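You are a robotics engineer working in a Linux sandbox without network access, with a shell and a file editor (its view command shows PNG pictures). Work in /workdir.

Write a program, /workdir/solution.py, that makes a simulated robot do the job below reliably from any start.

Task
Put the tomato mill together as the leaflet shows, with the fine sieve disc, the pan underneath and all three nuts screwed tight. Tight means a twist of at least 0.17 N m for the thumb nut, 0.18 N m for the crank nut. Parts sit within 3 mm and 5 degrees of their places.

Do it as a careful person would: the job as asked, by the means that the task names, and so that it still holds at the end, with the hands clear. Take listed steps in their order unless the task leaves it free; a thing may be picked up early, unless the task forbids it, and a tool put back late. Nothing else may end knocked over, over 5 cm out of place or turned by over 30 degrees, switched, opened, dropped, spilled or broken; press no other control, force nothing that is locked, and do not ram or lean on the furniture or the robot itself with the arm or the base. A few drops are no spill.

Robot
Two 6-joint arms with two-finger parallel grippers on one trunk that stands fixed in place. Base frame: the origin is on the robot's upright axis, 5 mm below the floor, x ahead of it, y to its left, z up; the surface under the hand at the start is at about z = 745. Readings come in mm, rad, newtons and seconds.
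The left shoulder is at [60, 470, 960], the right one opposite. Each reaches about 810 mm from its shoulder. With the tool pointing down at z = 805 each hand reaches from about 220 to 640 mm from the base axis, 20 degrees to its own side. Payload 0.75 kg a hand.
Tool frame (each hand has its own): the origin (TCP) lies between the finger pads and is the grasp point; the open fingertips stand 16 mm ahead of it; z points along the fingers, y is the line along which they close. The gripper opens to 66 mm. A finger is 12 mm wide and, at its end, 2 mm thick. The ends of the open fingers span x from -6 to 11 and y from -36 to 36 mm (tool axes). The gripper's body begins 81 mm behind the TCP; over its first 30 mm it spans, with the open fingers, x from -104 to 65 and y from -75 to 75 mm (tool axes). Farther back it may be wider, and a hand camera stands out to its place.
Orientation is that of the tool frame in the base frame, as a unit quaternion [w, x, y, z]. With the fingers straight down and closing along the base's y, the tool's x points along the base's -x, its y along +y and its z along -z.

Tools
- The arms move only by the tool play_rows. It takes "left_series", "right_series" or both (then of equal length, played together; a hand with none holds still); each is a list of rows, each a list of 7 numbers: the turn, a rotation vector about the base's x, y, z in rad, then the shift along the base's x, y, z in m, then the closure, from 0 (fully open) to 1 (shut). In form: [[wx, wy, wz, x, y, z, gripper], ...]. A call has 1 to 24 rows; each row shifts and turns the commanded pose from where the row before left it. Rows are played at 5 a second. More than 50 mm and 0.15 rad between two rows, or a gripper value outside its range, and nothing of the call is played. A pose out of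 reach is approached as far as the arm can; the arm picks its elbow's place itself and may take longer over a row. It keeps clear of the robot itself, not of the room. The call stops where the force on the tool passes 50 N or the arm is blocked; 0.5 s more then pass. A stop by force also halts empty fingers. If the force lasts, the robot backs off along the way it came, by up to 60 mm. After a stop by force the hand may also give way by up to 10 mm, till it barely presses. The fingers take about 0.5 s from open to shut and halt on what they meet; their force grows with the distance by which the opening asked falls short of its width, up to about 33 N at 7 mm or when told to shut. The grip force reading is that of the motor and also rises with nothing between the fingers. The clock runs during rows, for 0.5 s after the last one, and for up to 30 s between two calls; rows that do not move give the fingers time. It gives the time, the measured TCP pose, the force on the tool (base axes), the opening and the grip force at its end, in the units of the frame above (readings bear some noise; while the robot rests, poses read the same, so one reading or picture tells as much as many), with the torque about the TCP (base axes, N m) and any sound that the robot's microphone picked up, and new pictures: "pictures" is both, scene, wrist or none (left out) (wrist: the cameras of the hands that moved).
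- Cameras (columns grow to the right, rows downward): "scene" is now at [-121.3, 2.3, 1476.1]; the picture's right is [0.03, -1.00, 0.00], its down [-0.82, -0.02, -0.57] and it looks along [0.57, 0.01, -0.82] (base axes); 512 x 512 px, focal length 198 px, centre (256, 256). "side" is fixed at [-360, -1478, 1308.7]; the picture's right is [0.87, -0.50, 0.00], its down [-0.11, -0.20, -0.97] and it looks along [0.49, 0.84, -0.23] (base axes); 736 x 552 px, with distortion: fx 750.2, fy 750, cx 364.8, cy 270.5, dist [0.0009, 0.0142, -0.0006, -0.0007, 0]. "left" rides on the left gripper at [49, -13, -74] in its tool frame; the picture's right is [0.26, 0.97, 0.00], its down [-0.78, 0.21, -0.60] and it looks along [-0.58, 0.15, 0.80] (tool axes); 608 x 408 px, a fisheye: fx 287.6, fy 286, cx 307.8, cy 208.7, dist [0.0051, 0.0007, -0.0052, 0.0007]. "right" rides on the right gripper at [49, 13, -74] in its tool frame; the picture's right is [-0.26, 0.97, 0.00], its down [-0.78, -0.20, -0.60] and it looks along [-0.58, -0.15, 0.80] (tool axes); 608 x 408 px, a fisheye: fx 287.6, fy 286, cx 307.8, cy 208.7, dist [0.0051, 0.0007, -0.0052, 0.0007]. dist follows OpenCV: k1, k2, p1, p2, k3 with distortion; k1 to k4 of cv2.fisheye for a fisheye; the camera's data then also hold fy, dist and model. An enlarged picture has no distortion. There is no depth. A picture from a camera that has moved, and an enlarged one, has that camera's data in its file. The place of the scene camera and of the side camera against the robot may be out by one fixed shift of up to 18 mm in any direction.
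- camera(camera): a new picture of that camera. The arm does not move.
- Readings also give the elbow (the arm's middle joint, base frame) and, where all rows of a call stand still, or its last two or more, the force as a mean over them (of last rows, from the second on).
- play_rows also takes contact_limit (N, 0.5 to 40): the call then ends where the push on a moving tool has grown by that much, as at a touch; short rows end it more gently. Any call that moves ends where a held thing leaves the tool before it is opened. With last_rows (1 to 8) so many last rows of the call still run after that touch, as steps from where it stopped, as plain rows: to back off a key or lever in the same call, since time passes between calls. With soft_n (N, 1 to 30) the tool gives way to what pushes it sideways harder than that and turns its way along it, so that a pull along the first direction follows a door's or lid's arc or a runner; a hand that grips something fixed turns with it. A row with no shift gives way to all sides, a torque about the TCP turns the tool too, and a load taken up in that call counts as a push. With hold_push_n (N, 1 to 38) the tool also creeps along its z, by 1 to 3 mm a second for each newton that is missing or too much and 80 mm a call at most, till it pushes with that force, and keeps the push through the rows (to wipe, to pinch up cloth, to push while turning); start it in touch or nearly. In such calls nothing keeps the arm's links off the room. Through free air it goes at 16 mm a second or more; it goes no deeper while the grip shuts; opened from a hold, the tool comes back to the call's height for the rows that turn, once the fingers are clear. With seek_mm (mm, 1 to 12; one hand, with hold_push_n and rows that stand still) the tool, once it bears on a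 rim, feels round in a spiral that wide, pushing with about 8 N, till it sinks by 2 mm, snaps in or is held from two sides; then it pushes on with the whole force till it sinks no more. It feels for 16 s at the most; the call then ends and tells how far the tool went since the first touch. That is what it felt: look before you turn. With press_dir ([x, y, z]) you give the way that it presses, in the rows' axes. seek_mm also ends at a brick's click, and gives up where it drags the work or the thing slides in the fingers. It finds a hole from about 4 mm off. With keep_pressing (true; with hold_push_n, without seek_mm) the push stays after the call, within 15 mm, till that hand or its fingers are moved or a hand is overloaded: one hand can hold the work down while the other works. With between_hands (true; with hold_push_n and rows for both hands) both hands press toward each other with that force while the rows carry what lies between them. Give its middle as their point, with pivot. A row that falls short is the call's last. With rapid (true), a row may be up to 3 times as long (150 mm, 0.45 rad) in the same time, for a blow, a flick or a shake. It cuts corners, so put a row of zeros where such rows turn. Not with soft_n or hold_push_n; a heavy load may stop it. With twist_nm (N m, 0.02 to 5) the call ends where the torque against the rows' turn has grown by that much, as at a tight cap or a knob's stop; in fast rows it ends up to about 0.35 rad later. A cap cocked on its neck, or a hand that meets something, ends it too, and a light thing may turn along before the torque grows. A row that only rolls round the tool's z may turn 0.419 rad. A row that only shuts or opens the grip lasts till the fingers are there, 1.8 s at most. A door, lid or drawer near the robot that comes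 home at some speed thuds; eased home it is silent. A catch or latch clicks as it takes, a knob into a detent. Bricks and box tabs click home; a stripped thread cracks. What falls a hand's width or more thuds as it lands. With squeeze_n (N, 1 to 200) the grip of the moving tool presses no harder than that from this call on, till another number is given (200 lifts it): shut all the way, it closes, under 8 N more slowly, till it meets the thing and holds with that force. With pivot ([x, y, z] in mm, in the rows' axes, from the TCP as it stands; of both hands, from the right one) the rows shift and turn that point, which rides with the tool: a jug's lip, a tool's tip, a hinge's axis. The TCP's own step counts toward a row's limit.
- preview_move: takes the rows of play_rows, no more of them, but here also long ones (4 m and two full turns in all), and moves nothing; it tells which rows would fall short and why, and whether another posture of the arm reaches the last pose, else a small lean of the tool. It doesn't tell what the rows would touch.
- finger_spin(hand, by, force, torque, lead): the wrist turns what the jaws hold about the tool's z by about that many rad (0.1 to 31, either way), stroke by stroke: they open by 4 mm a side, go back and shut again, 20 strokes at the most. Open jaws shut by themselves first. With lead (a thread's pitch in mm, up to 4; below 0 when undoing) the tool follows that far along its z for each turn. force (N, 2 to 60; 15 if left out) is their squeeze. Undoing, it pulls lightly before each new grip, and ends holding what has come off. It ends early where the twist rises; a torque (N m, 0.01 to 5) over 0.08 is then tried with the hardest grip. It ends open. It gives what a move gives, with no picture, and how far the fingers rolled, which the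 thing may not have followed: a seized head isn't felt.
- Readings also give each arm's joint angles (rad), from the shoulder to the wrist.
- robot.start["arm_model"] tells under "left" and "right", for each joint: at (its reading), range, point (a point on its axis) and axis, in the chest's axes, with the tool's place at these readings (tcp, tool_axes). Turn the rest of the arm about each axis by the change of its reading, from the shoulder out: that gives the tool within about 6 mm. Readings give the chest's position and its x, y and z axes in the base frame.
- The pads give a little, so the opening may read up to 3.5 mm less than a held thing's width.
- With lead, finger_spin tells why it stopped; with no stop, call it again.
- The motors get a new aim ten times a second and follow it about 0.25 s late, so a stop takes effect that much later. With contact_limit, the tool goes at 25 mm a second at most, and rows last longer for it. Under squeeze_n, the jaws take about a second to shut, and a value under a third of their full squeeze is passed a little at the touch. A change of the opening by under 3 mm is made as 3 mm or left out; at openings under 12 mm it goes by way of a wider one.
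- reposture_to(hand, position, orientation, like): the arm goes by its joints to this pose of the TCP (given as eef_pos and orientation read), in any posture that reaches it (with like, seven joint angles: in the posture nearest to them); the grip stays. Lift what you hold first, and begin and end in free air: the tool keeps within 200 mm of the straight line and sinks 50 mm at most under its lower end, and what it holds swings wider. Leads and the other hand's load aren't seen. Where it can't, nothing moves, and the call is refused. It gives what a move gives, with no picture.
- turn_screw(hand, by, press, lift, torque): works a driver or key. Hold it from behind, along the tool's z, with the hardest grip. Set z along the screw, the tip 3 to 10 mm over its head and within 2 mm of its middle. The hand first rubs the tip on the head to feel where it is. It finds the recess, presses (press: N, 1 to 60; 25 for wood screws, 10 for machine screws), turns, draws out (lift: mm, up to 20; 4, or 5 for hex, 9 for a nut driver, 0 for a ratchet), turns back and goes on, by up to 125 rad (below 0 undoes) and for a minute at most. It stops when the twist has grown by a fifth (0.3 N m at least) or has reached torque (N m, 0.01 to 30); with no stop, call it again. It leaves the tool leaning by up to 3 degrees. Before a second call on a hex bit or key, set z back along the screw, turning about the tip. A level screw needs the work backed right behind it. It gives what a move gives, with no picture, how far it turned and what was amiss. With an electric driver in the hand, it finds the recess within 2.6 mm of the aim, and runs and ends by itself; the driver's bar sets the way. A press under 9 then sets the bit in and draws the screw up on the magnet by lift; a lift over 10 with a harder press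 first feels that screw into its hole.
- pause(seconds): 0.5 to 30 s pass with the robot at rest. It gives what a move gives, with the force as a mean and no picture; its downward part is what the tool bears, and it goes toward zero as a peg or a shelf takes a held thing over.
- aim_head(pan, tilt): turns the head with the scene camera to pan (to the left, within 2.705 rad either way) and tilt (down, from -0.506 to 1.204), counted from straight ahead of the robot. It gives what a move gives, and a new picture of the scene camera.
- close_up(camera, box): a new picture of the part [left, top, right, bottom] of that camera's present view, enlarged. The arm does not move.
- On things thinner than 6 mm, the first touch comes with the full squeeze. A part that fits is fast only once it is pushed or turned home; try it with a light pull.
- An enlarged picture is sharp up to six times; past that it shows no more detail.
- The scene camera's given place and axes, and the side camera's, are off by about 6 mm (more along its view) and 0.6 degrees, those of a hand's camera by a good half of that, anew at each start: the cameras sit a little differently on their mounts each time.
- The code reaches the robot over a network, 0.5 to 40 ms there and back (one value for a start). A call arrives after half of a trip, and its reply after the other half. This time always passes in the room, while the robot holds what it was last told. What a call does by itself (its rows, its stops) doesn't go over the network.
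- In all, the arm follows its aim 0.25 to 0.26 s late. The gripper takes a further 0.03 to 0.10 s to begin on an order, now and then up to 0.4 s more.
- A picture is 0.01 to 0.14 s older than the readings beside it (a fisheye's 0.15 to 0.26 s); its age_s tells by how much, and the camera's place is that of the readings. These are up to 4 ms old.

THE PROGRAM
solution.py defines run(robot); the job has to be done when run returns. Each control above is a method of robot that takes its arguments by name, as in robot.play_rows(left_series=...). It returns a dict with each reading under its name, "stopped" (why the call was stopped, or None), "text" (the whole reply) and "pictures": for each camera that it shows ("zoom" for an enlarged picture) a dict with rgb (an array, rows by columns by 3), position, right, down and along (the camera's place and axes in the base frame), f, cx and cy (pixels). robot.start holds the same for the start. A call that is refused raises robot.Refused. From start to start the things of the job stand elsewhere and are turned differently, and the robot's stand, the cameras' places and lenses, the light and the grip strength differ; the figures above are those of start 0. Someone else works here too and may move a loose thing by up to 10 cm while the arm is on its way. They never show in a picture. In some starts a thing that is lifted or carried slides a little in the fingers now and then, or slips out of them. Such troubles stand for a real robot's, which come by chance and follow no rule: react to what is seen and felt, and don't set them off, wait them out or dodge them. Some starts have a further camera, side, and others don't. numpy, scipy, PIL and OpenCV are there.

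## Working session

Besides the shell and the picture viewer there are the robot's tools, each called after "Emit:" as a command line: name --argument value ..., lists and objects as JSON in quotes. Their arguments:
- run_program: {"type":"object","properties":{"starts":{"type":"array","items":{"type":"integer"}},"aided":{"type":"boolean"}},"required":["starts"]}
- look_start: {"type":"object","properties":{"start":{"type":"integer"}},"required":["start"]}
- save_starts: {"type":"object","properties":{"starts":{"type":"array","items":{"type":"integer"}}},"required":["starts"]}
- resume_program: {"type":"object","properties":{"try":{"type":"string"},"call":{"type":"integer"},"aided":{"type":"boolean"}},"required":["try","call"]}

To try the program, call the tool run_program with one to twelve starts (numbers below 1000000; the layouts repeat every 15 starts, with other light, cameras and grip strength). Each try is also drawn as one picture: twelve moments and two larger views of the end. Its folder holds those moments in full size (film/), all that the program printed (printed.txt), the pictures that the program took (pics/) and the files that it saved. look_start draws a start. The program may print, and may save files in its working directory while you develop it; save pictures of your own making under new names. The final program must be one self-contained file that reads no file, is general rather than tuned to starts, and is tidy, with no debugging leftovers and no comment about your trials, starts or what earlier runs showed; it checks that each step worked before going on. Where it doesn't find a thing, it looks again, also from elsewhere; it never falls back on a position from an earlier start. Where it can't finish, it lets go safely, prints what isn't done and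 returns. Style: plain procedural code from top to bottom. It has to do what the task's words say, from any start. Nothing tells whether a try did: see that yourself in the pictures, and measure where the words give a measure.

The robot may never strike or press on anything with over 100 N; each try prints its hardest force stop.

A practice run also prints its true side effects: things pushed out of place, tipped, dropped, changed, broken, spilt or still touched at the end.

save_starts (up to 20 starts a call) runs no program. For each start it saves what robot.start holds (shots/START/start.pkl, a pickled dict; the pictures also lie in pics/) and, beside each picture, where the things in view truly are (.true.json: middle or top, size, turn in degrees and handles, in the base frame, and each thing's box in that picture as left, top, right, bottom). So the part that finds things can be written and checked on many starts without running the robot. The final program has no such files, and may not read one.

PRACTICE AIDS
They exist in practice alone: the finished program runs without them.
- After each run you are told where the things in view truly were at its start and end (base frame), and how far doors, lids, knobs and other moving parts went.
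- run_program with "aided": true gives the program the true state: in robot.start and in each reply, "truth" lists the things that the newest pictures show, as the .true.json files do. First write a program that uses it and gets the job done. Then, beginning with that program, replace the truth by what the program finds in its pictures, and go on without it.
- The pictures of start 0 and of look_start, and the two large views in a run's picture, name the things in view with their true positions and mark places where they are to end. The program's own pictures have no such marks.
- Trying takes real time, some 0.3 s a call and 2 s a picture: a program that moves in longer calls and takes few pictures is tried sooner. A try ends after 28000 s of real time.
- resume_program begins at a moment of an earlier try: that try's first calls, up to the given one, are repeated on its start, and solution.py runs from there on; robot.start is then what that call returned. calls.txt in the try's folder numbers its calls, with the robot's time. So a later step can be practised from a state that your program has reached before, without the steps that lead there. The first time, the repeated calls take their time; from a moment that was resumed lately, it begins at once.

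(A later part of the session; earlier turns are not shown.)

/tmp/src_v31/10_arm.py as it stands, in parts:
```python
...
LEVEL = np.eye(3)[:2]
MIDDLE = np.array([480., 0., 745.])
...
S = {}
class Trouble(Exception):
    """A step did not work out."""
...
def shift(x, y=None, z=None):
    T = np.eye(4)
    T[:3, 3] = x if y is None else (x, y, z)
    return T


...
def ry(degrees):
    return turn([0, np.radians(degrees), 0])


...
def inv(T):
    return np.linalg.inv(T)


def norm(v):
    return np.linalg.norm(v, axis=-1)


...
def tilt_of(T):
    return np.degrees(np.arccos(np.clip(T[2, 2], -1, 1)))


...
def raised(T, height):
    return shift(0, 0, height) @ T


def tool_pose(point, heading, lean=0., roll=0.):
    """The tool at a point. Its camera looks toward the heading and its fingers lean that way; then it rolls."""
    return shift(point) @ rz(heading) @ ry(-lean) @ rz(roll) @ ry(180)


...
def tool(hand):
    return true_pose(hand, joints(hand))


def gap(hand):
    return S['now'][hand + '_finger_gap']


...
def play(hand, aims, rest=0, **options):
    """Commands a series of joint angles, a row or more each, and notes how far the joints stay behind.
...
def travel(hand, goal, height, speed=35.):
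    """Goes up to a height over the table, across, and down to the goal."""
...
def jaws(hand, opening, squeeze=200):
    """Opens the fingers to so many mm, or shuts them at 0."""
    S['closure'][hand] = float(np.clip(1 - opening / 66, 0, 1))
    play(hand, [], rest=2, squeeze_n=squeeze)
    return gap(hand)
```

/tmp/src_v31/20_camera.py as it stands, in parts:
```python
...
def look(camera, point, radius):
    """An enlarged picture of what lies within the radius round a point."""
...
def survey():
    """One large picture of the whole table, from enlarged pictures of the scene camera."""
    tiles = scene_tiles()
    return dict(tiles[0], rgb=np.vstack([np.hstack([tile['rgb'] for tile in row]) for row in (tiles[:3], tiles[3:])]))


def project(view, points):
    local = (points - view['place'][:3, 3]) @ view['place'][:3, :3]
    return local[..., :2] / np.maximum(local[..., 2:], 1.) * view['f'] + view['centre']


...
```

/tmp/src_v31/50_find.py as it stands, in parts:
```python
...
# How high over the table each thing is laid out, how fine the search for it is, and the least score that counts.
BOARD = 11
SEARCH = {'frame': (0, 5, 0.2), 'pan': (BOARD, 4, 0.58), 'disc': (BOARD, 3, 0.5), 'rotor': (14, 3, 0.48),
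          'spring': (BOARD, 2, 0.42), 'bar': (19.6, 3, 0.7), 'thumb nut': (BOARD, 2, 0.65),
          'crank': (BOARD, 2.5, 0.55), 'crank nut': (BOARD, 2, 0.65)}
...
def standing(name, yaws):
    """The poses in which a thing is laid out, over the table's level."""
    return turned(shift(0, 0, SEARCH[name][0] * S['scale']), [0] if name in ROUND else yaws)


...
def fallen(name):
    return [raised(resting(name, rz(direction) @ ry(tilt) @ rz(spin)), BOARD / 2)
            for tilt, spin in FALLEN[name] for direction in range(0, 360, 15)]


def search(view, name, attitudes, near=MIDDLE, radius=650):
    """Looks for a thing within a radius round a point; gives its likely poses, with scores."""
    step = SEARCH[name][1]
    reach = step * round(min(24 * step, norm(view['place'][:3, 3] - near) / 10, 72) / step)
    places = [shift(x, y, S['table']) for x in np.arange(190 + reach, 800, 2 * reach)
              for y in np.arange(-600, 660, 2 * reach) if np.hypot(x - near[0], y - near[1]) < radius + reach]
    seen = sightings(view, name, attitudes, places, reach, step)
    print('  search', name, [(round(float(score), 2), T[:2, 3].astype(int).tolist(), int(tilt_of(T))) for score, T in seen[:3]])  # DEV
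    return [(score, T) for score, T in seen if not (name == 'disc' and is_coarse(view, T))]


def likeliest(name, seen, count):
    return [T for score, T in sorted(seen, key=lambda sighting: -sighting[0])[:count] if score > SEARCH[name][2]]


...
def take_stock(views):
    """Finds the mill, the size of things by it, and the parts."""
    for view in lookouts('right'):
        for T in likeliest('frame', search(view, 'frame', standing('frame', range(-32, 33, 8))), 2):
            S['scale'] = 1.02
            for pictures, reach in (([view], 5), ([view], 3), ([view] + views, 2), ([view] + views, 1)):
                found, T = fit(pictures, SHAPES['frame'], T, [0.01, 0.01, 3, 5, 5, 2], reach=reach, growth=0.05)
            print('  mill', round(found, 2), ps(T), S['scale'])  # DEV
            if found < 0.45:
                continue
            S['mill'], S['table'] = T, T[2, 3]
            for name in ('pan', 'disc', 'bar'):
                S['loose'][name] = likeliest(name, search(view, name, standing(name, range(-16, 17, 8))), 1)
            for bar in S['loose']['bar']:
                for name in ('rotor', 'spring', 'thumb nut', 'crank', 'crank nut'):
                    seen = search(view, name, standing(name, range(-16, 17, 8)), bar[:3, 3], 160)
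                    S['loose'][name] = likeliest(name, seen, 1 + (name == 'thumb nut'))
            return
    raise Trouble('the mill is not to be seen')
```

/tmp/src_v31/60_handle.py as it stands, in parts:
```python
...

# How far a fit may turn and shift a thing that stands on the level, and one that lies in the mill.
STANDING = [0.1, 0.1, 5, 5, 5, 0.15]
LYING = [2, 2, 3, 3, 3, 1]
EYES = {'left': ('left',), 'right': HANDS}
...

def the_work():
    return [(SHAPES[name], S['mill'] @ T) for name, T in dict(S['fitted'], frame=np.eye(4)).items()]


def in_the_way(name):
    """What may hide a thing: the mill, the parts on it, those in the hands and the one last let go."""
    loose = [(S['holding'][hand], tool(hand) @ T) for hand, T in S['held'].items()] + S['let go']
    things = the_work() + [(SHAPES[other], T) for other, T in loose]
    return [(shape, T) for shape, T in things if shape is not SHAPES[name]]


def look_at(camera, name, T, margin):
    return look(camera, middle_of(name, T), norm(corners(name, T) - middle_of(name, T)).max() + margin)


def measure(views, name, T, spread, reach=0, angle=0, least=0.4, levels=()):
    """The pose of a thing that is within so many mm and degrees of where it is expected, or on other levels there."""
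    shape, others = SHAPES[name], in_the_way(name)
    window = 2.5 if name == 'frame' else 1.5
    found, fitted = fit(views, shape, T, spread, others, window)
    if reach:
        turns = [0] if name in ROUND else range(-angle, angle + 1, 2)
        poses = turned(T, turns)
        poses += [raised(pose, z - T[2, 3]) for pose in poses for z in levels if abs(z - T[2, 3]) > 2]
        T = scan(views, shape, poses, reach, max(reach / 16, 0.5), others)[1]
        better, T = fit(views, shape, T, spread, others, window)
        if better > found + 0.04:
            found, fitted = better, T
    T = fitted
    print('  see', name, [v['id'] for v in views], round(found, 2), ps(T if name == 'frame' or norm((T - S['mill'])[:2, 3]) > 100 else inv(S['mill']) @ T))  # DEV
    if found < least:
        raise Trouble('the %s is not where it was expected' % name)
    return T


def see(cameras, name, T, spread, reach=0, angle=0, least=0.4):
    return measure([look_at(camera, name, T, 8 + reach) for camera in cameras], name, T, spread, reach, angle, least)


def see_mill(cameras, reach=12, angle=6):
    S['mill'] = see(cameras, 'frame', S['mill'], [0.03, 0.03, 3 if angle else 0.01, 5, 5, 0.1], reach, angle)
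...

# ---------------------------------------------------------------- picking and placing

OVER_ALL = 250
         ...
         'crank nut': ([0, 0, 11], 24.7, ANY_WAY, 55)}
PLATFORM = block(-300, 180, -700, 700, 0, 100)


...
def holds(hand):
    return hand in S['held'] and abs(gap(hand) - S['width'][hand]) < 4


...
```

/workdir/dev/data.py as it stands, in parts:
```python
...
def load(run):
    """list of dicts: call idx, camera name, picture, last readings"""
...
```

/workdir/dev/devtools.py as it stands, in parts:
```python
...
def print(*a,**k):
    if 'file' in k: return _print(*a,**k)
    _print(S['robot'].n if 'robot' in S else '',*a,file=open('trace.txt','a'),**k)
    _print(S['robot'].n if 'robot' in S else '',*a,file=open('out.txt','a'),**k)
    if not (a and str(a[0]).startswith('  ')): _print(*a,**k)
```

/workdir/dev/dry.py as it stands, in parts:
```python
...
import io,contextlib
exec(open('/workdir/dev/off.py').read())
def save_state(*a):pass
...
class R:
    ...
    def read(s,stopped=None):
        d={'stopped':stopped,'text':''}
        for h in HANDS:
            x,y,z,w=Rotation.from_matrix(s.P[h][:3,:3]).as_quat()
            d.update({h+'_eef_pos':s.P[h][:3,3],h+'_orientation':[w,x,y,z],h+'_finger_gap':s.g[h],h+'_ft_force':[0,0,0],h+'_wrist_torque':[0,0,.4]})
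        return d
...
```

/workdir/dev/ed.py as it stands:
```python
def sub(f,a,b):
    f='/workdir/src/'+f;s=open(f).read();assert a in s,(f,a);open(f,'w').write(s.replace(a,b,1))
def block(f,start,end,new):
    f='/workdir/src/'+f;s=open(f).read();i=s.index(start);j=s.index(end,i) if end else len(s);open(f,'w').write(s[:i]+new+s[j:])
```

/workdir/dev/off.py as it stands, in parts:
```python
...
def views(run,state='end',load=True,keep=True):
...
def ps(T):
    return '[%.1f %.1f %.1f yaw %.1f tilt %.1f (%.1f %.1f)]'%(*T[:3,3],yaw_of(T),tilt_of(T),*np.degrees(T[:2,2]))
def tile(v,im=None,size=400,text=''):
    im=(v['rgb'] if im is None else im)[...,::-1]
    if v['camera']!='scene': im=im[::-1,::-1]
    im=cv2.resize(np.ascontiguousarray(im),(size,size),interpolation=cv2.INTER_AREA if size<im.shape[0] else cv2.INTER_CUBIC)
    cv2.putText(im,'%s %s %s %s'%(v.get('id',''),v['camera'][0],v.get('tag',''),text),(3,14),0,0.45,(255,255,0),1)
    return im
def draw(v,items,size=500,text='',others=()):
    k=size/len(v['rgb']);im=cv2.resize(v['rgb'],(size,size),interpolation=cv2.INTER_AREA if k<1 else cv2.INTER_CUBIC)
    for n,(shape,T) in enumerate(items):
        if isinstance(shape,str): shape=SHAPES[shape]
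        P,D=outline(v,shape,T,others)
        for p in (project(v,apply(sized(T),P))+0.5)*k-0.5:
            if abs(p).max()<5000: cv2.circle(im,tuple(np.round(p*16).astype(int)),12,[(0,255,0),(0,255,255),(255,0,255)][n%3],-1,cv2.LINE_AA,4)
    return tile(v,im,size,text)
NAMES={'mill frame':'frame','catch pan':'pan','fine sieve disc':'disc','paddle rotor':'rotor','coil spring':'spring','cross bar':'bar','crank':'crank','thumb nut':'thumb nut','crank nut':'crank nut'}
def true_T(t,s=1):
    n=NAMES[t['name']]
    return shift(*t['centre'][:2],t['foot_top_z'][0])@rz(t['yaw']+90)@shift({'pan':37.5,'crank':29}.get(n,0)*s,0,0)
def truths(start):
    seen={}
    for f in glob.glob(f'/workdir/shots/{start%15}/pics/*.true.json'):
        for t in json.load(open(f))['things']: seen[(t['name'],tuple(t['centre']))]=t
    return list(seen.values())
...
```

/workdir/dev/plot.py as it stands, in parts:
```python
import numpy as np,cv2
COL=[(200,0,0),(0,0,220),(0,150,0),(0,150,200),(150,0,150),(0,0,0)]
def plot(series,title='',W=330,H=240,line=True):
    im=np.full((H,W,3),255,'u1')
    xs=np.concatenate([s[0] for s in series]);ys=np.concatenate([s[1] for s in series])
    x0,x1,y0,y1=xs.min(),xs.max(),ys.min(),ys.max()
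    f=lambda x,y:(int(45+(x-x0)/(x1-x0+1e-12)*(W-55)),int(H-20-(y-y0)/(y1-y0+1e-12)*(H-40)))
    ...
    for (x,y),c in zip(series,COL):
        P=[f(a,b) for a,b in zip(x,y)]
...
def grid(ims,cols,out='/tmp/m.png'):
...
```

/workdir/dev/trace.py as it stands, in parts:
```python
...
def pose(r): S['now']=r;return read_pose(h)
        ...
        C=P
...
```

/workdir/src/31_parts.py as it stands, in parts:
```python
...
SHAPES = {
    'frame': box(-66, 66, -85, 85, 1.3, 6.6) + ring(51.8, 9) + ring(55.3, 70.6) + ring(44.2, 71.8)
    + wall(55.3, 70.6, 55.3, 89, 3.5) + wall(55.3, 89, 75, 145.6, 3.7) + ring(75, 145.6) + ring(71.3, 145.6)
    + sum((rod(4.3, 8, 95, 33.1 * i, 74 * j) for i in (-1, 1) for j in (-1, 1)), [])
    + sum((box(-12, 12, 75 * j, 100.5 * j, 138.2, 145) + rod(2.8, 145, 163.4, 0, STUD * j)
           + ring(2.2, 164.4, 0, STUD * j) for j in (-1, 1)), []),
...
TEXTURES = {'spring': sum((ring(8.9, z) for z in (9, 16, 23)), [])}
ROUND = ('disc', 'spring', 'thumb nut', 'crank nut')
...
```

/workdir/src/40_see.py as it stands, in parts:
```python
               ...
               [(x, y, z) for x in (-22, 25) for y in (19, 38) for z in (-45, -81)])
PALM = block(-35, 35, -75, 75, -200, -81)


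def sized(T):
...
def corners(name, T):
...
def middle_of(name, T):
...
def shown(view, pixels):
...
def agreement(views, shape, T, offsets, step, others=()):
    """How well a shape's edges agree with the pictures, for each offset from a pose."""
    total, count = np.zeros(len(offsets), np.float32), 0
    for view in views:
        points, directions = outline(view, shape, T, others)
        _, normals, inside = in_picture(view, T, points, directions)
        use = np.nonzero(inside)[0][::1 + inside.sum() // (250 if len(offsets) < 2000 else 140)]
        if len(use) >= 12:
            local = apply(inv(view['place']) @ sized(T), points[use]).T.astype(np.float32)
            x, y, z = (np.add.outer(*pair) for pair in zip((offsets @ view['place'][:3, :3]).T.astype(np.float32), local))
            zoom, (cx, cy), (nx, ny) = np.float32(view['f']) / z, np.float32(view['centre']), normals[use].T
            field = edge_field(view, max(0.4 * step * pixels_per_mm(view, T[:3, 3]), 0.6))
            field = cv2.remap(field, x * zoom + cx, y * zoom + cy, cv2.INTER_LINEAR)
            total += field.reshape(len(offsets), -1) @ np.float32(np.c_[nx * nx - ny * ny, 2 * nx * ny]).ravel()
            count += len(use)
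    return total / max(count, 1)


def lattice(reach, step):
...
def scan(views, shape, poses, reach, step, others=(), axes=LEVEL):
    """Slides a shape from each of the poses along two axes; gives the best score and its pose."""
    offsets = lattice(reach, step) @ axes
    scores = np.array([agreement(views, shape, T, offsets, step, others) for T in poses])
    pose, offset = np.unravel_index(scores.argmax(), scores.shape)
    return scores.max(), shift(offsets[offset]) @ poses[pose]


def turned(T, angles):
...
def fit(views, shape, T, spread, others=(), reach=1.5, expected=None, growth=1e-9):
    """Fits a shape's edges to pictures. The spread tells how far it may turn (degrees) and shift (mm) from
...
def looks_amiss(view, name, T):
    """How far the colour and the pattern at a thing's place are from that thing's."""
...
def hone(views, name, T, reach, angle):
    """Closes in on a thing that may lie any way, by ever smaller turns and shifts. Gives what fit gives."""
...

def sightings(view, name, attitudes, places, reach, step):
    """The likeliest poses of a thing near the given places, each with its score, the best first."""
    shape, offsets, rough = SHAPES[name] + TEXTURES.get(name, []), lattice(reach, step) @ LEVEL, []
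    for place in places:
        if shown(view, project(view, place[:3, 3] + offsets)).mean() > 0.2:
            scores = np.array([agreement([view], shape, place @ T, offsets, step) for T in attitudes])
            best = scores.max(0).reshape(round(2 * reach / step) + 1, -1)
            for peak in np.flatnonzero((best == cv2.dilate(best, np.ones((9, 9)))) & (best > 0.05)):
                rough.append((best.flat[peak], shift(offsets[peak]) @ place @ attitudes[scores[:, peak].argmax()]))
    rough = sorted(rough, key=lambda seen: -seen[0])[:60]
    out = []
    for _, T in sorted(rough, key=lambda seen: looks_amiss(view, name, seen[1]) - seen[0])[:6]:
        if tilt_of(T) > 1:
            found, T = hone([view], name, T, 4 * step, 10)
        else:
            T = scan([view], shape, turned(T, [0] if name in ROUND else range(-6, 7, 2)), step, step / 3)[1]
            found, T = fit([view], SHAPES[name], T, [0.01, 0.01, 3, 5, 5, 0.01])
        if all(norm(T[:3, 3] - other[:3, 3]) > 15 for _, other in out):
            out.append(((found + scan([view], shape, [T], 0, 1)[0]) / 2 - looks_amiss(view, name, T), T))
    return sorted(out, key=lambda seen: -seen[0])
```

View /tmp/m.png

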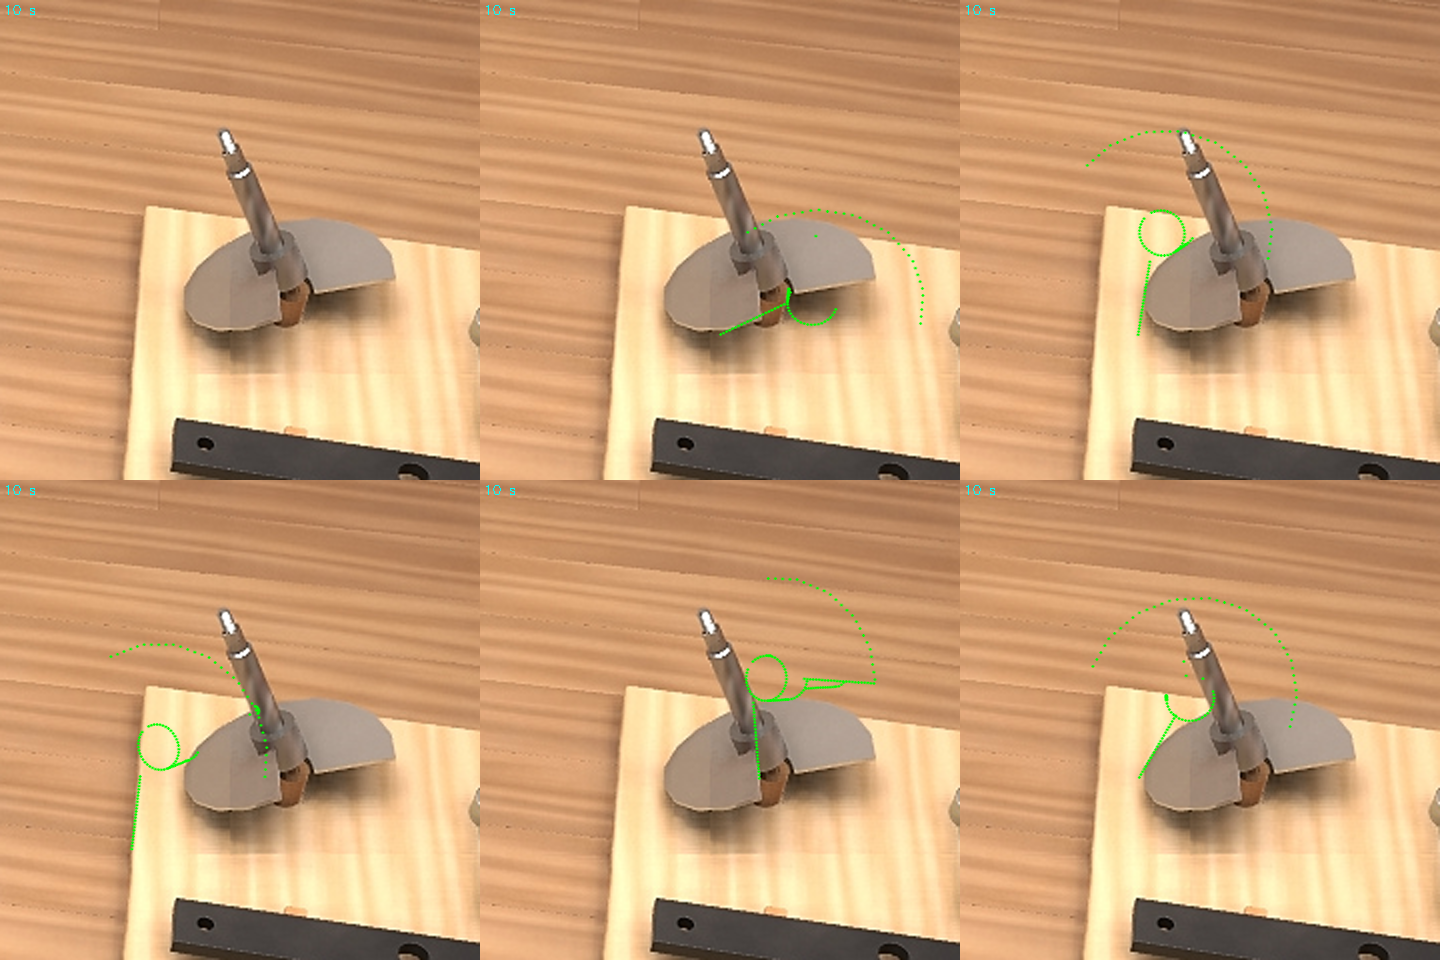

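```bash
cd /workdir && cat > /tmp/a.py <<'E'
exec(open('/workdir/dev/off.py').read())
D={}
for st in range(15):
    T=truths(st);z=[t for t in T if t['name']=='mill frame'][0]['foot_top_z']
    for t in T: D.setdefault(t['name'],[]).append(np.subtract(t['foot_top_z'],z[0])/((z[1]-z[0])/165))
for n in D: print(n,np.mean(D[n],0),np.std(D[n],0))
print([ (t['name'],t['size']) for t in truths(0)])
E
python3 /tmp/a.py
```

```text
Traceback (most recent call last):
  File "/tmp/a.py", line 5, in <module>
    for t in T: D.setdefault(t['name'],[]).append(np.subtract(t['foot_top_z'],z[0])/((z[1]-z[0])/165))
                                                              ~^^^^^^^^^^^^^^
KeyError: 'foot_top_z'
```

```bash
cd /workdir && sed -i "s/    for t in T: D/    for t in [t for t in T if 'foot_top_z' in t]: D/; s/t\['size'\]/t.get('size')/" /tmp/a.py && python3 /tmp/a.py
```

```text
mill frame [  0. 165.] [0. 0.]
catch pan [ 9.75 53.57] [0.59 0.62]
fine sieve disc [ 9.75 27.68] [0.59 0.71]
paddle rotor [ 13.84 113.41] [0.4  0.37]
coil spring [ 9.49 42.7 ] [0.48 0.36]
cross bar [18.91 26.62] [0.24 0.47]
crank [ 9.49 47.44] [0.48 0.37]
thumb nut [ 9.49 22.73] [0.48 0.39]
crank nut [ 9.49 25.7 ] [0.48 0.39]
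crank board [ 0.   26.71] [0.   0.44]
pan board [-0.14  9.55] [0.35 0.49]
coarse sieve disc [ 9.46 31.04] [0.48 0.54]
[('mill frame', [201.0, 152.0, 165.0]), ('catch pan', [104.0, 179.0, 44.0]), ('fine sieve disc', [102.0, 102.0, 18.0]), ('paddle rotor', [93.0, 92.0, 100.0]), ('coil spring', [18.0, 18.0, 33.0]), ('cross bar', [201.0, 25.0, 8.0]), ('crank', [21.0, 79.0, 38.0]), ('thumb nut', [24.0, 24.0, 13.0]), ('thumb nut', [24.0, 24.0, 13.0]), ('crank nut', [25.0, 25.0, 16.0]), ('crank board', [237.0, 256.0, 27.0])]
```

```bash
cd /workdir && grep -h "tipped" runs/031_start*/out.txt | cut -c1-120; sed -n '/at grip pan/,/see disc/p' runs/031_start3/out.txt | grep -v "search\|TRUE mill" | cut -c1-130; python3 dev/trace.py runs/031_start3 left 238 252 | cut -c1-170; cat > /tmp/a.py <<'E'
exec(open('/workdir/dev/off.py').read())
V=views('31_3',load=False);ims=[]
for i in (66,77,78):
    v=V[i];v['rgb']=cv2.imread(v['file'])[...,::-1].copy();ims.append(tile(v,size=500))
grid(ims,3)
E
python3 /tmp/a.py
```

```text
166   tipped 56 0.62 [-133.8 -0.9 9.2 yaw 0.0 tilt -10.9 0.0] 16.5
193   tipped 72 0.59 [-133.7 -0.0 8.3 yaw -0.0 tilt -9.9 0.0] 16.6
216   tipped 74 0.65 [-130.7 0.3 8.3 yaw -0.0 tilt -9.9 0.0] 16.6
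173   tipped 56 0.66 [-131.9 -0.1 9.2 yaw 0.0 tilt -10.9 -0.0] 17.3
166   tipped 56 0.67 [-134.8 -1.1 8.3 yaw 0.0 tilt -9.9 0.0] 17.1
159   tipped 55 0.58 [-131.6 1.0 7.5 yaw -0.0 tilt -9.0 0.0] 16.6
193   tipped 66 0.72 [-136.9 -1.9 8.3 yaw 0.0 tilt -9.9 -0.0] 16.7
168   tipped 56 0.69 [-130.7 2.0 8.3 yaw 0.0 tilt -9.9 -0.0] 16.5
160   tipped 56 0.69 [-130.9 -1.2 9.2 yaw -0.0 tilt -10.9 0.0] 16.4
150   at grip pan 7 [-0.11  0.67  1.53 -0.08  0.83 -1.24] [ 1.5 -0.2  0.7]
169   lowered 1.0 [-0.2  0.4] 2
178   see frame [63] 0.64 [284.3 -26.0 735.5 yaw -85.7 tilt -0.0 0.0]
182   see pan [64] 0.81 [273.8 118.3 735.8 yaw -84.9 tilt -0.0 0.1]
184   see pan [65] 0.88 [273.8 118.9 736.6 yaw -84.8 tilt -0.1 0.2]
184   see pan [64, 65] 0.88 [273.8 119.1 736.9 yaw -84.9 tilt -0.1 0.2]
189   at grip pan 15 [-0.74  0.25  2.41 -0.6   0.33  1.24] [-0.2 -0.5 -0.4]
193   tipped 66 0.72 [-136.9 -1.9 8.3 yaw 0.0 tilt -9.9 -0.0] 16.7
194    TRUE catch pan [269.0, 146.0, 758.0] -86.0 10 [720.0, 796.0]
207    TRUE catch pan [280.0, 7.0, 765.0] -86.0 0 [743.0, 788.0]
207    TRUE pan board [546.0, 311.0, 739.0] 0.0 0 [735.0, 744.0]
208   see frame [67] 0.64 [284.4 -25.7 735.0 yaw -85.7 tilt 0.0 0.1]
209   see pan [68] 0.85 [1.8 -2.0 9.9 yaw -0.1 tilt -0.2 -0.2]
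209   FITTED pan [1.8 -2.0 9.9 yaw -0.1 tilt -0.2 -0.2] [ 1.9  2.  -0.2]
209 Trying again, as the pan does not sit in its place.
221   see frame [75] 0.69 [284.3 -25.7 735.4 yaw -85.7 tilt -0.0 -0.0]
226   see frame [76] 0.68 [284.5 -26.6 735.2 yaw -85.7 tilt 0.0 0.0]
230   see pan [77] 0.83 [1.2 -2.2 9.8 yaw -0.1 tilt -0.2 -0.2]
232   see pan [78] 0.81 [2.2 -3.1 9.8 yaw -0.4 tilt -0.2 -0.2]
232   see pan [77, 78] 0.58 [1.5 -2.8 10.1 yaw -0.3 tilt -0.3 -0.2]
236   at grip pan 15 [-1.    0.48  1.92 -0.26  0.53  0.67] [-0.1 -0.2 -1.3]
251    TRUE catch pan [284.0, 10.0, 765.0] -86.0 0 [743.0, 788.0]
251    TRUE pan board [546.0, 311.0, 739.0] 0.0 0 [735.0, 744.0]
252   see frame [79] 0.71 [284.1 -26.4 735.3 yaw -85.6 tilt 0.0 0.0]
253   see pan [80] 0.83 [-0.7 2.5 10.1 yaw -0.2 tilt -0.3 -0.1]
253   FITTED pan [-0.7 2.5 10.1 yaw -0.2 tilt -0.3 -0.1] [-2.5 -0.9 -0.4]
253 Trying again, as the pan does not sit in its place.
265   see frame [87] 0.7 [284.3 -25.7 735.4 yaw -85.7 tilt -0.0 -0.0]
270   see frame [88] 0.72 [284.3 -26.6 735.3 yaw -85.7 tilt -0.0 0.0]
274   see pan [89] 0.82 [-0.8 2.5 10.1 yaw -0.1 tilt -0.2 -0.1]
276   see pan [90] 0.81 [-1.3 2.5 10.0 yaw -0.0 tilt -0.3 -0.1]
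276   see pan [89, 90] 0.82 [-0.9 2.5 9.9 yaw -0.1 tilt -0.3 -0.1]
278   at grip pan 15 [-0.98  0.48  1.93 -0.29  0.53  0.7 ] [ 0.6  0.7 -0.8]
286    TRUE catch pan [283.0, 7.0, 765.0] -86.0 0 [743.0, 788.0]
286    TRUE pan board [546.0, 311.0, 739.0] 0.0 0 [735.0, 744.0]
287   see frame [91] 0.64 [284.3 -26.2 735.3 yaw -85.7 tilt 0.0 0.0]
288   see pan [92] 0.85 [1.4 1.2 10.1 yaw -0.1 tilt -0.2 -0.2]
288   FITTED pan [1.4 1.2 10.1 yaw -0.1 tilt -0.2 -0.2] [-1.3  1.3 -0.4]
288 Trying again, as the pan does not sit in its place.
300   see frame [99] 0.7 [284.3 -25.7 735.4 yaw -85.7 tilt -0.0 -0.0]
305   see frame [100] 0.71 [284.4 -26.6 735.3 yaw -85.7 tilt 0.0 0.0]
309   see pan [101] 0.84 [1.2 1.1 10.1 yaw -0.1 tilt -0.2 -0.2]
311   see pan [102] 0.81 [1.6 1.3 9.5 yaw -0.1 tilt -0.2 -0.2]
311   see pan [101, 102] 0.82 [1.3 1.2 9.9 yaw -0.1 tilt -0.2 -0.2]
313   at grip pan 15 [-0.99  0.48  1.91 -0.27  0.53  0.67] [-0.8 -0.4 -1.3]
321    TRUE catch pan [281.0, 8.0, 765.0] -85.0 0 [743.0, 788.0]
321    TRUE pan board [546.0, 311.0, 739.0] 0.0 0 [735.0, 744.0]
322   see frame [103] 0.65 [284.4 -26.4 735.1 yaw -85.7 tilt 0.0 0.1]
323   see pan [104] 0.86 [0.4 -0.6 10.0 yaw 0.5 tilt -0.2 -0.2]
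323   FITTED pan [0.4 -0.6 10.0 yaw 0.5 tilt -0.2 -0.2] [ 0.5  0.5 -0.3]
329   see disc [105] 0.92 [474.7 244.4 746.2 yaw 0.1 tilt -0.0 0.0]
238 2 dc [0 0 0 0 0 0] dq [0 0 0 0 0 0] [276.6  86.8 785.1] q12 [0.48, 1.92] F [-1.8, 3.0, 0.1] -0.02 16.7 
239 2 dc [  6 -25  -4   7   6  -3] dq [ 5  0 -7  5 14 -4] [278.4  87.6 786.4] q12 [0.48, 1.91] F [-1.4, 0.4, -6.4] 0.15 16.7 
240 1 dc [ 2  0  2 -5 -1  4] dq [0 0 0 0 0 0] [278.4  87.6 786.4] q12 [0.48, 1.91] F [-1.2, 1.5, -5.3] 0.02 16.7 
241 1 dc [ 2  0  2 -2 -1  4] dq [0 0 0 0 0 0] [278.4  87.6 786.4] q12 [0.48, 1.91] F [0.6, -2.0, -5.1] -0.03 16.7 
242 1 dc [ 2  0  2 -3 -1  2] dq [ 3  0 -1  0  1  1] [279.7  88.2 786.6] q12 [0.48, 1.91] F [2.8, -5.1, -4.4] -0.11 16.7 
243 1 dc [-2  0  3 -2 -3  1] dq [ 0  0  0  0 -2  0] [279.9  88.0 786.7] q12 [0.48, 1.91] F [5.4, -7.7, -5.4] -0.11 16.7 
244 1 dc [-2  0  3 -2  0  1] dq [ 0  0  2 -1 -4  1] [280.0  88.1 786.3] q12 [0.48, 1.91] F [4.2, -7.0, -5.6] -0.11 16.7 
245 1 dc [-1  0  0 -2  3  1] dq [  0   0   1 -16  -1  16] [278.9  87.1 786.4] q12 [0.48, 1.91] F [3.7, -7.9, -6.5] -0.03 16.7 
246 1 dc [ -1   0  -1  10   3 -11] dq [  1   0  -1  12   5 -14] [279.5  88.5 786.3] q12 [0.48, 1.91] F [3.5, -5.7, -7.3] 0.06 16.7 
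247 1 dc [ 3 14 -6  0 -6  5] dq [ 3  0  1 -2 -4  8] [281.0  88.8 786.3] q12 [0.48, 1.91] F [0.7, -1.1, 0.1] -0.13 16.7 
248 2 dc [0 0 0 0 0 0] dq [ 0  0 -1  8  1 -8] [281.7  89.3 786.2] q12 [0.48, 1.91] F [-2.6, 3.9, 0.1] 0.04 28.6 
249 2 dc [0 0 0 0 0 0] dq [  2   0   1 -17   0  17] [281.1  88.7 786.5] q12 [0.48, 1.91] F [-1.3, 2.4, -0.9] -0.06 59.8 
250 9 dc [  80 -204  178  -27   36   99] dq [  76 -196  168  -18   36   88] [278.8 140.1 825.2] q12 [0.28, 2.08] F [4.8, -8.6, -6.6] 0.03 59.8 
```

View /tmp/m.png

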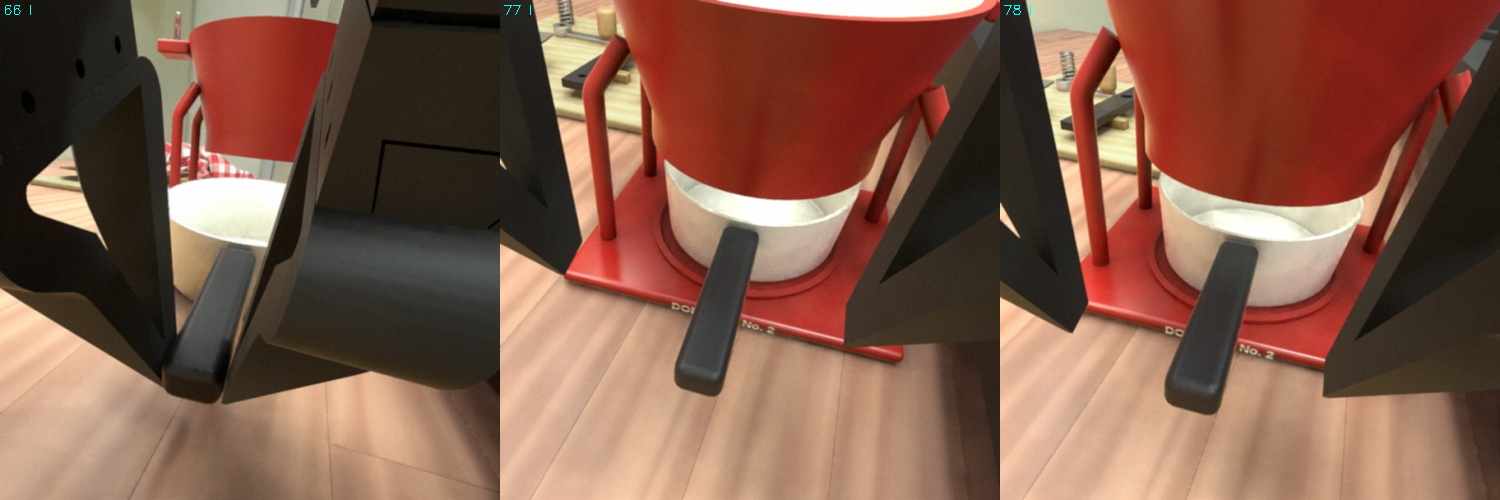

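```bash
cd /workdir && cat > /tmp/e.py <<'E'
exec(open('/workdir/dev/ed.py').read())
# ---- seeing
block('40_see.py','def sightings(',None,'''def sightings(view, name, attitudes, places, reach, step):
    """The likeliest poses of a thing near the given places, each with its score, the best first.
    An attitude that shows few edges counts for less, as these may agree by chance."""
    shape, offsets, rough = SHAPES[name] + TEXTURES.get(name, []), lattice(reach, step) @ LEVEL, []
    for place in places:
        if shown(view, project(view, place[:3, 3] + offsets)).mean() > 0.2:
            scores, counts = zip(*[agreement([view], shape, place @ T, offsets, step) for T in attitudes])
            weights = np.minimum(np.divide(counts, 0.8 * max(counts) + 1), 1) ** 0.6
            scores = weights[:, None] * scores
            best = scores.max(0).reshape(round(2 * reach / step) + 1, -1)
            for peak in np.flatnonzero((best == cv2.dilate(best, np.ones((9, 9)))) & (best > 0.05)):
                k = scores[:, peak].argmax()
                rough.append((best.flat[peak], shift(offsets[peak]) @ place @ attitudes[k], weights[k]))
    rough = sorted(rough, key=lambda seen: -seen[0])[:60]
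    out = []
    for _, T, weight in sorted(rough, key=lambda seen: looks_amiss(view, name, seen[1]) - seen[0])[:6]:
        if tilt_of(T) > 1:
            found, T = hone([view], name, T, 4 * step, 10)
        else:
            T = scan([view], shape, turned(T, [0] if name in ROUND else range(-6, 7, 2)), step, step / 3)[1]
            found, T = fit([view], SHAPES[name], T, [0.01, 0.01, 3, 5, 5, 0.01])
        if all(norm(T[:3, 3] - other[:3, 3]) > 15 for _, other in out):
            out.append((weight * (found + scan([view], shape, [T], 0, 1)[0]) / 2 - looks_amiss(view, name, T), T))
    return sorted(out, key=lambda seen: -seen[0])


''')
sub('40_see.py','''    """How well a shape's edges agree with the pictures, for each offset from a pose."""
    total, count = np.zeros(len(offsets), np.float32), 0''','''    """How well a shape's edges agree with the pictures, for each offset from a pose, and how many are in view."""
    total, count, in_view = np.zeros(len(offsets), np.float32), 0, 0''')
sub('40_see.py','''            count += len(use)
    return total / max(count, 1)''','''            count, in_view = count + len(use), in_view + inside.sum()
    return total / max(count, 1), in_view''')
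sub('40_see.py','''np.array([agreement(views, shape, T, offsets, step, others) for T in poses])''','''np.array([agreement(views, shape, T, offsets, step, others)[0] for T in poses])''')
sub('50_find.py','BOARD = 11','BOARD = 9.6')
sub('50_find.py',"(19.6, 3, 0.7)","(19, 3, 0.7)")
sub('50_find.py',"'rotor': (14,","'rotor': (13.6,")
sub('50_find.py','''def search(view, name, attitudes, near=MIDDLE, radius=650):
    """Looks for a thing within a radius round a point; gives its likely poses, with scores."""
    step = SEARCH[name][1]
    reach = step * round(min(24 * step, norm(view['place'][:3, 3] - near) / 10, 72) / step)
    places = [shift(x, y, S['table']) for x in np.arange(190 + reach, 800, 2 * reach)
              for y in np.arange(-600, 660, 2 * reach) if np.hypot(x - near[0], y - near[1]) < radius + reach]''','''def search(view, name, attitudes, near=(MIDDLE,), radius=650):
    """Looks for a thing within a radius round some points; gives its likely poses, with scores."""
    step = SEARCH[name][1]
    reach = step * round(min(24 * step, norm(view['place'][:3, 3] - near[-1]) / 10, 72) / step)
    places = [shift(x, y, S['table']) for x in np.arange(190 + reach, 800, 2 * reach)
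              for y in np.arange(-600, 660, 2 * reach) if norm(np.array(near)[:, :2] - [x, y]).min() < radius + reach]''')
sub('50_find.py',"bar[:3, 3], 160)","[bar[:3, 3]], 160)")
E
python3 /tmp/e.py
cat > /tmp/a.py <<'E'
exec(open('/workdir/dev/off.py').read())
import time
w,s=pickle.load(open('/tmp/w305.pkl','rb'));S.update(s)
t=time.time()
seen=search(w,'rotor',fallen('rotor'),[S['taken from']['right'][:3,3]],90)
print(time.time()-t)
c=project(w,np.array([571,-256,790.])).astype(int)
crop={k:a for k,a in dict(w,rgb=w['rgb'][c[1]-120:c[1]+120,c[0]-120:c[0]+120].copy(),centre=w['centre']-c+120).items() if k!='slopes'}
ims=[]
for s,T in seen[:3]:
    print(round(s,2),ps(T),looks_amiss(w,'rotor',T));ims.append(draw(crop,[('rotor',T)],480))
grid(ims,3)
E
python3 /tmp/a.py
```

```text
  search rotor [(0.43, [587, -290], 28), (0.38, [470, -212], 127), (0.36, [514, -358], 21)]
11.613623857498169
0.43 [587.1 -290.2 744.7 yaw -15.5 tilt 28.5 (-13.1 23.9)] 0.0
0.38 [470.2 -212.4 800.4 yaw -18.6 tilt 127.5 (15.5 -42.7)] 0.0
0.36 [514.9 -358.8 742.1 yaw -7.4 tilt 21.4 (-6.1 20.0)] 0.0
```

View /tmp/m.png

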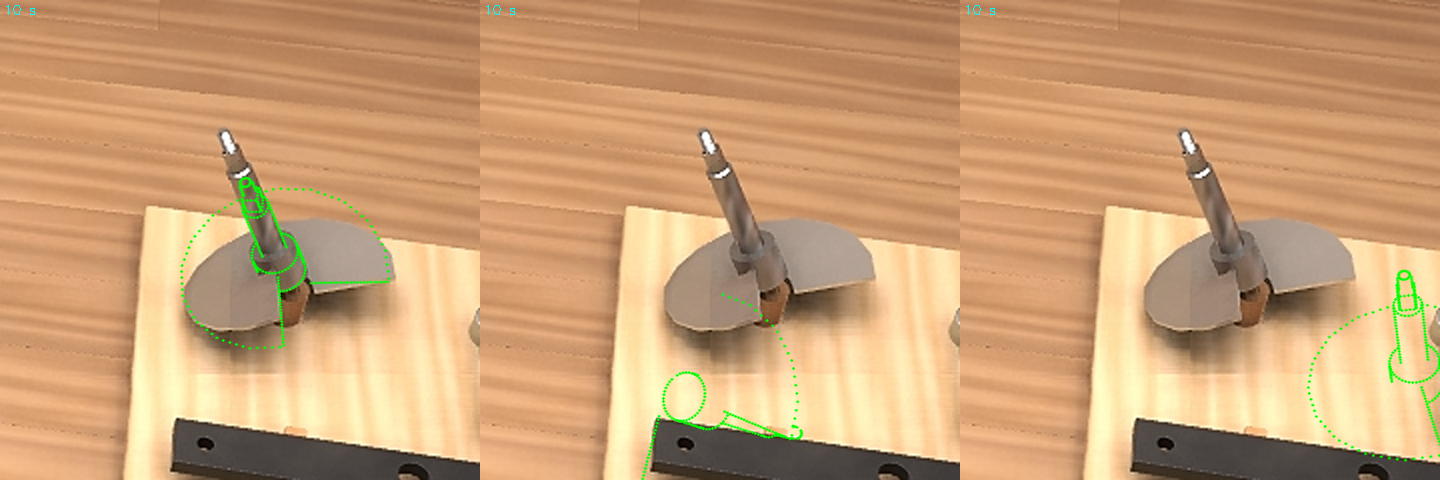

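```bash
cd /workdir && cat > /tmp/e.py <<'E'
exec(open('/workdir/dev/ed.py').read())
block('60_handle.py','def the_work():','# ---------------------------------------------------------------- picking','''def the_work():
    """The mill with the parts on it, and the robot's own platform beside it."""
    return ([(SHAPES[name], S['mill'] @ T) for name, T in dict(S['fitted'], frame=np.eye(4)).items()]
            + [(PLATFORM, shift(180, 0, S['table']))])


def in_the_way(name):
    """What may hide a thing: the work, the parts in the hands and the one last let go."""
    loose = [(S['holding'][hand], tool(hand) @ T) for hand, T in S['held'].items()] + S['let go']
    things = the_work() + [(SHAPES[other], T) for other, T in loose]
    return [(shape, T) for shape, T in things if shape is not SHAPES[name]]


def look_at(camera, name, T, margin):
    return look(camera, middle_of(name, T), norm(corners(name, T) - middle_of(name, T)).max() + margin)


def best_fit(views, name, guesses, spread, least=0.):
    """Fits a thing from several guesses, of which the first is preferred. Gives what fit gives."""
    window = {'frame': 2.5, 'spring': 0.8}.get(name, 1.5)
    fits = [fit(views, SHAPES[name], T, spread, in_the_way(name), window) for T in guesses]
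    found, T = max(fits, key=lambda fitted: fitted[0] + (0.1 if name == 'spring' else 0.04) * (fitted is fits[0]))
    print('  see', name, [v['id'] for v in views], *['%.2f' % f for f, _ in fits], ps(T if name == 'frame' or norm((T - S['mill'])[:2, 3]) > 100 else inv(S['mill']) @ T))  # DEV
    if found < least:
        raise Trouble('the %s is not where it was expected' % name)
    return found, T


def scanned(views, name, T, reach, angle=0, levels=()):
    """The likeliest pose of a thing within so many mm and degrees of a pose, or on other levels there."""
    poses = turned(T, [0] if name in ROUND else range(-angle, angle + 1, 2))
    poses += [raised(pose, z - T[2, 3]) for pose in poses for z in levels if abs(z - T[2, 3]) > 2]
    return scan(views, SHAPES[name], poses, reach, max(reach / 16, 0.5), in_the_way(name))[1]


def see(cameras, name, T, spread, reach=0, angle=0, least=0.4):
    """The pose of a thing that is within so many mm and degrees of where it is expected."""
    views = [look_at(camera, name, T, 8 + reach) for camera in cameras]
    return best_fit(views, name, [T, scanned(views, name, T, reach, angle)], spread, least)[1]


def see_mill(camera, reach=12, angle=6):
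    S['mill'] = see([camera], 'frame', S['mill'], ON_TABLE, reach, angle)


def see_mill_from_both_sides():
    """The left camera finds the mill from its post. Where the right one sees it well too, the arms are squared."""
    see_mill('left', 20, 16)
    views = [look_at('right', 'frame', S['mill'], 8)]
    found, T = best_fit(views, 'frame', [S['mill'], scanned(views, 'frame', S['mill'], 6)], [0.01, 0.01, 0.01, 2, 2, 0.01])
    if found > 0.62:
        S['mill'], S['base']['left'] = T, T @ inv(S['mill']) @ S['base']['left']


def find_mill():
    """Finds the mill again, with the arms out of the way."""
    view = survey()
    seen = search(view, 'frame', standing('frame', range(-128, 41, 8)), [S['mill'][:3, 3]], 250)
    fits = []
    for S['mill'] in [S['mill']] + likeliest('frame', seen, 2):
        S['mill'] = scanned([view], 'frame', S['mill'], 24, 6)
        fits.append(best_fit([view], 'frame', [S['mill']], ON_TABLE))
    S['mill'] = max(fits, key=lambda fitted: fitted[0])[1]
    see_mill('scene', 3, 0)


def see_held(hand):
    """Measures how the part sits in the fingers, between which it can slide and pivot."""
    name, T = S['holding'][hand], tool(hand) @ S['held'][hand]
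    views = [look_at(camera, name, T, 14) for camera in EYES[hand]]
    pads, spread = tool(hand) @ shift(0, 0, 8), [1.5, 1.5, 1.5, 0.7, 0.7, 0.7]
    poses = [pads @ ry(angle) @ inv(pads) @ T for angle in range(-24, 25, 2)]
    slid = scan(views, SHAPES[name], poses, 10, 0.8, in_the_way(name), pads[:3, 0:3:2].T)[1]
    found, fitted = best_fit(views, name, [T, slid], spread)
    if found < 0.6:
        honed = [hone(views, name, guess, 8, 6)[1] for guess in (T, slid)]
        found, fitted = best_fit(views, name, [fitted] + honed, spread)
    print('  held', name, ps(inv(T) @ fitted), gap(hand))  # DEV
    if found < 0.48 or not holds(hand):
        raise Trouble('the %s does not sit in the fingers as it should' % name)
    S['held'][hand] = inv(tool(hand)) @ fitted


def watch():
    """Posts the left hand where its camera sees the mill's top from the side, and squares it with the mill."""
    post = S['mill'] @ tool_pose([-190, 0, 240], 5, 61)
    if norm((post - tool('left'))[:3, 3]) > 25:
        jaws('left', 66)
        travel('left', post, OVER_ALL)
        play('left', [], rest=2)
        T = see(['left'], 'frame', S['mill'], [0.5, 0.5, 1, 3, 3, 3], 5, least=0.5)
        S['base']['left'] = S['mill'] @ inv(T) @ S['base']['left']


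''')
sub('60_handle.py','''# How far a fit may turn and shift a thing that stands on the level, and one that lies in the mill.
''','''# How far a fit may turn and shift the mill, a part that stands on the level, and one that lies in the mill.
ON_TABLE = [0.03, 0.03, 3, 5, 5, 0.1]
''')
sub('60_handle.py','PLATFORM = block(-300, 180, -700, 700, 0, 100)\n','')
sub('40_see.py','PALM = block(-35, 35, -75, 75, -200, -81)\n','PALM = block(-35, 35, -75, 75, -200, -81)\nPLATFORM = block(-300, 0, -700, 700, 30, 95)\n')
E
python3 /tmp/e.py; grep -n "measure(\|see_mill(" src/*
```

```text
src/60_handle.py:61:def see_mill(camera, reach=12, angle=6):
src/60_handle.py:67:    see_mill('left', 20, 16)
src/60_handle.py:83:    see_mill('scene', 3, 0)
src/60_handle.py:222:    T = measure(views, name, T, spread, 16, 6, 0.42, levels)
src/60_handle.py:227:    measure(views[1:], name, T, spread, least=0.42)
src/60_handle.py:228:    return measure(views, name, T, spread[:5] + [2])
src/60_handle.py:374:        S['mill'] = measure(views, 'frame', scan(views, SHAPES['frame'], guesses, 12, 2)[1],
src/60_handle.py:387:    see_mill([hand])
src/70_steps.py:19:    see_mill(EYES[hand], angle=6 if hand == 'right' else 0)
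src/70_steps.py:42:    see_mill([hand], 6, 2)
src/70_steps.py:63:    see_mill([hand])
src/70_steps.py:85:        see_mill(['scene'])
src/70_steps.py:89:        see_mill(HANDS)
src/70_steps.py:103:    see_mill(HANDS)
src/70_steps.py:170:        T = measure(views, name, scan(views[:1], SHAPES[name], [T], 10, 0.6)[1], [0.1, 0.1, 0.1, 3, 3, 1], least=0.5)
src/70_steps.py:225:    see_mill(HANDS, 20, 16)
```

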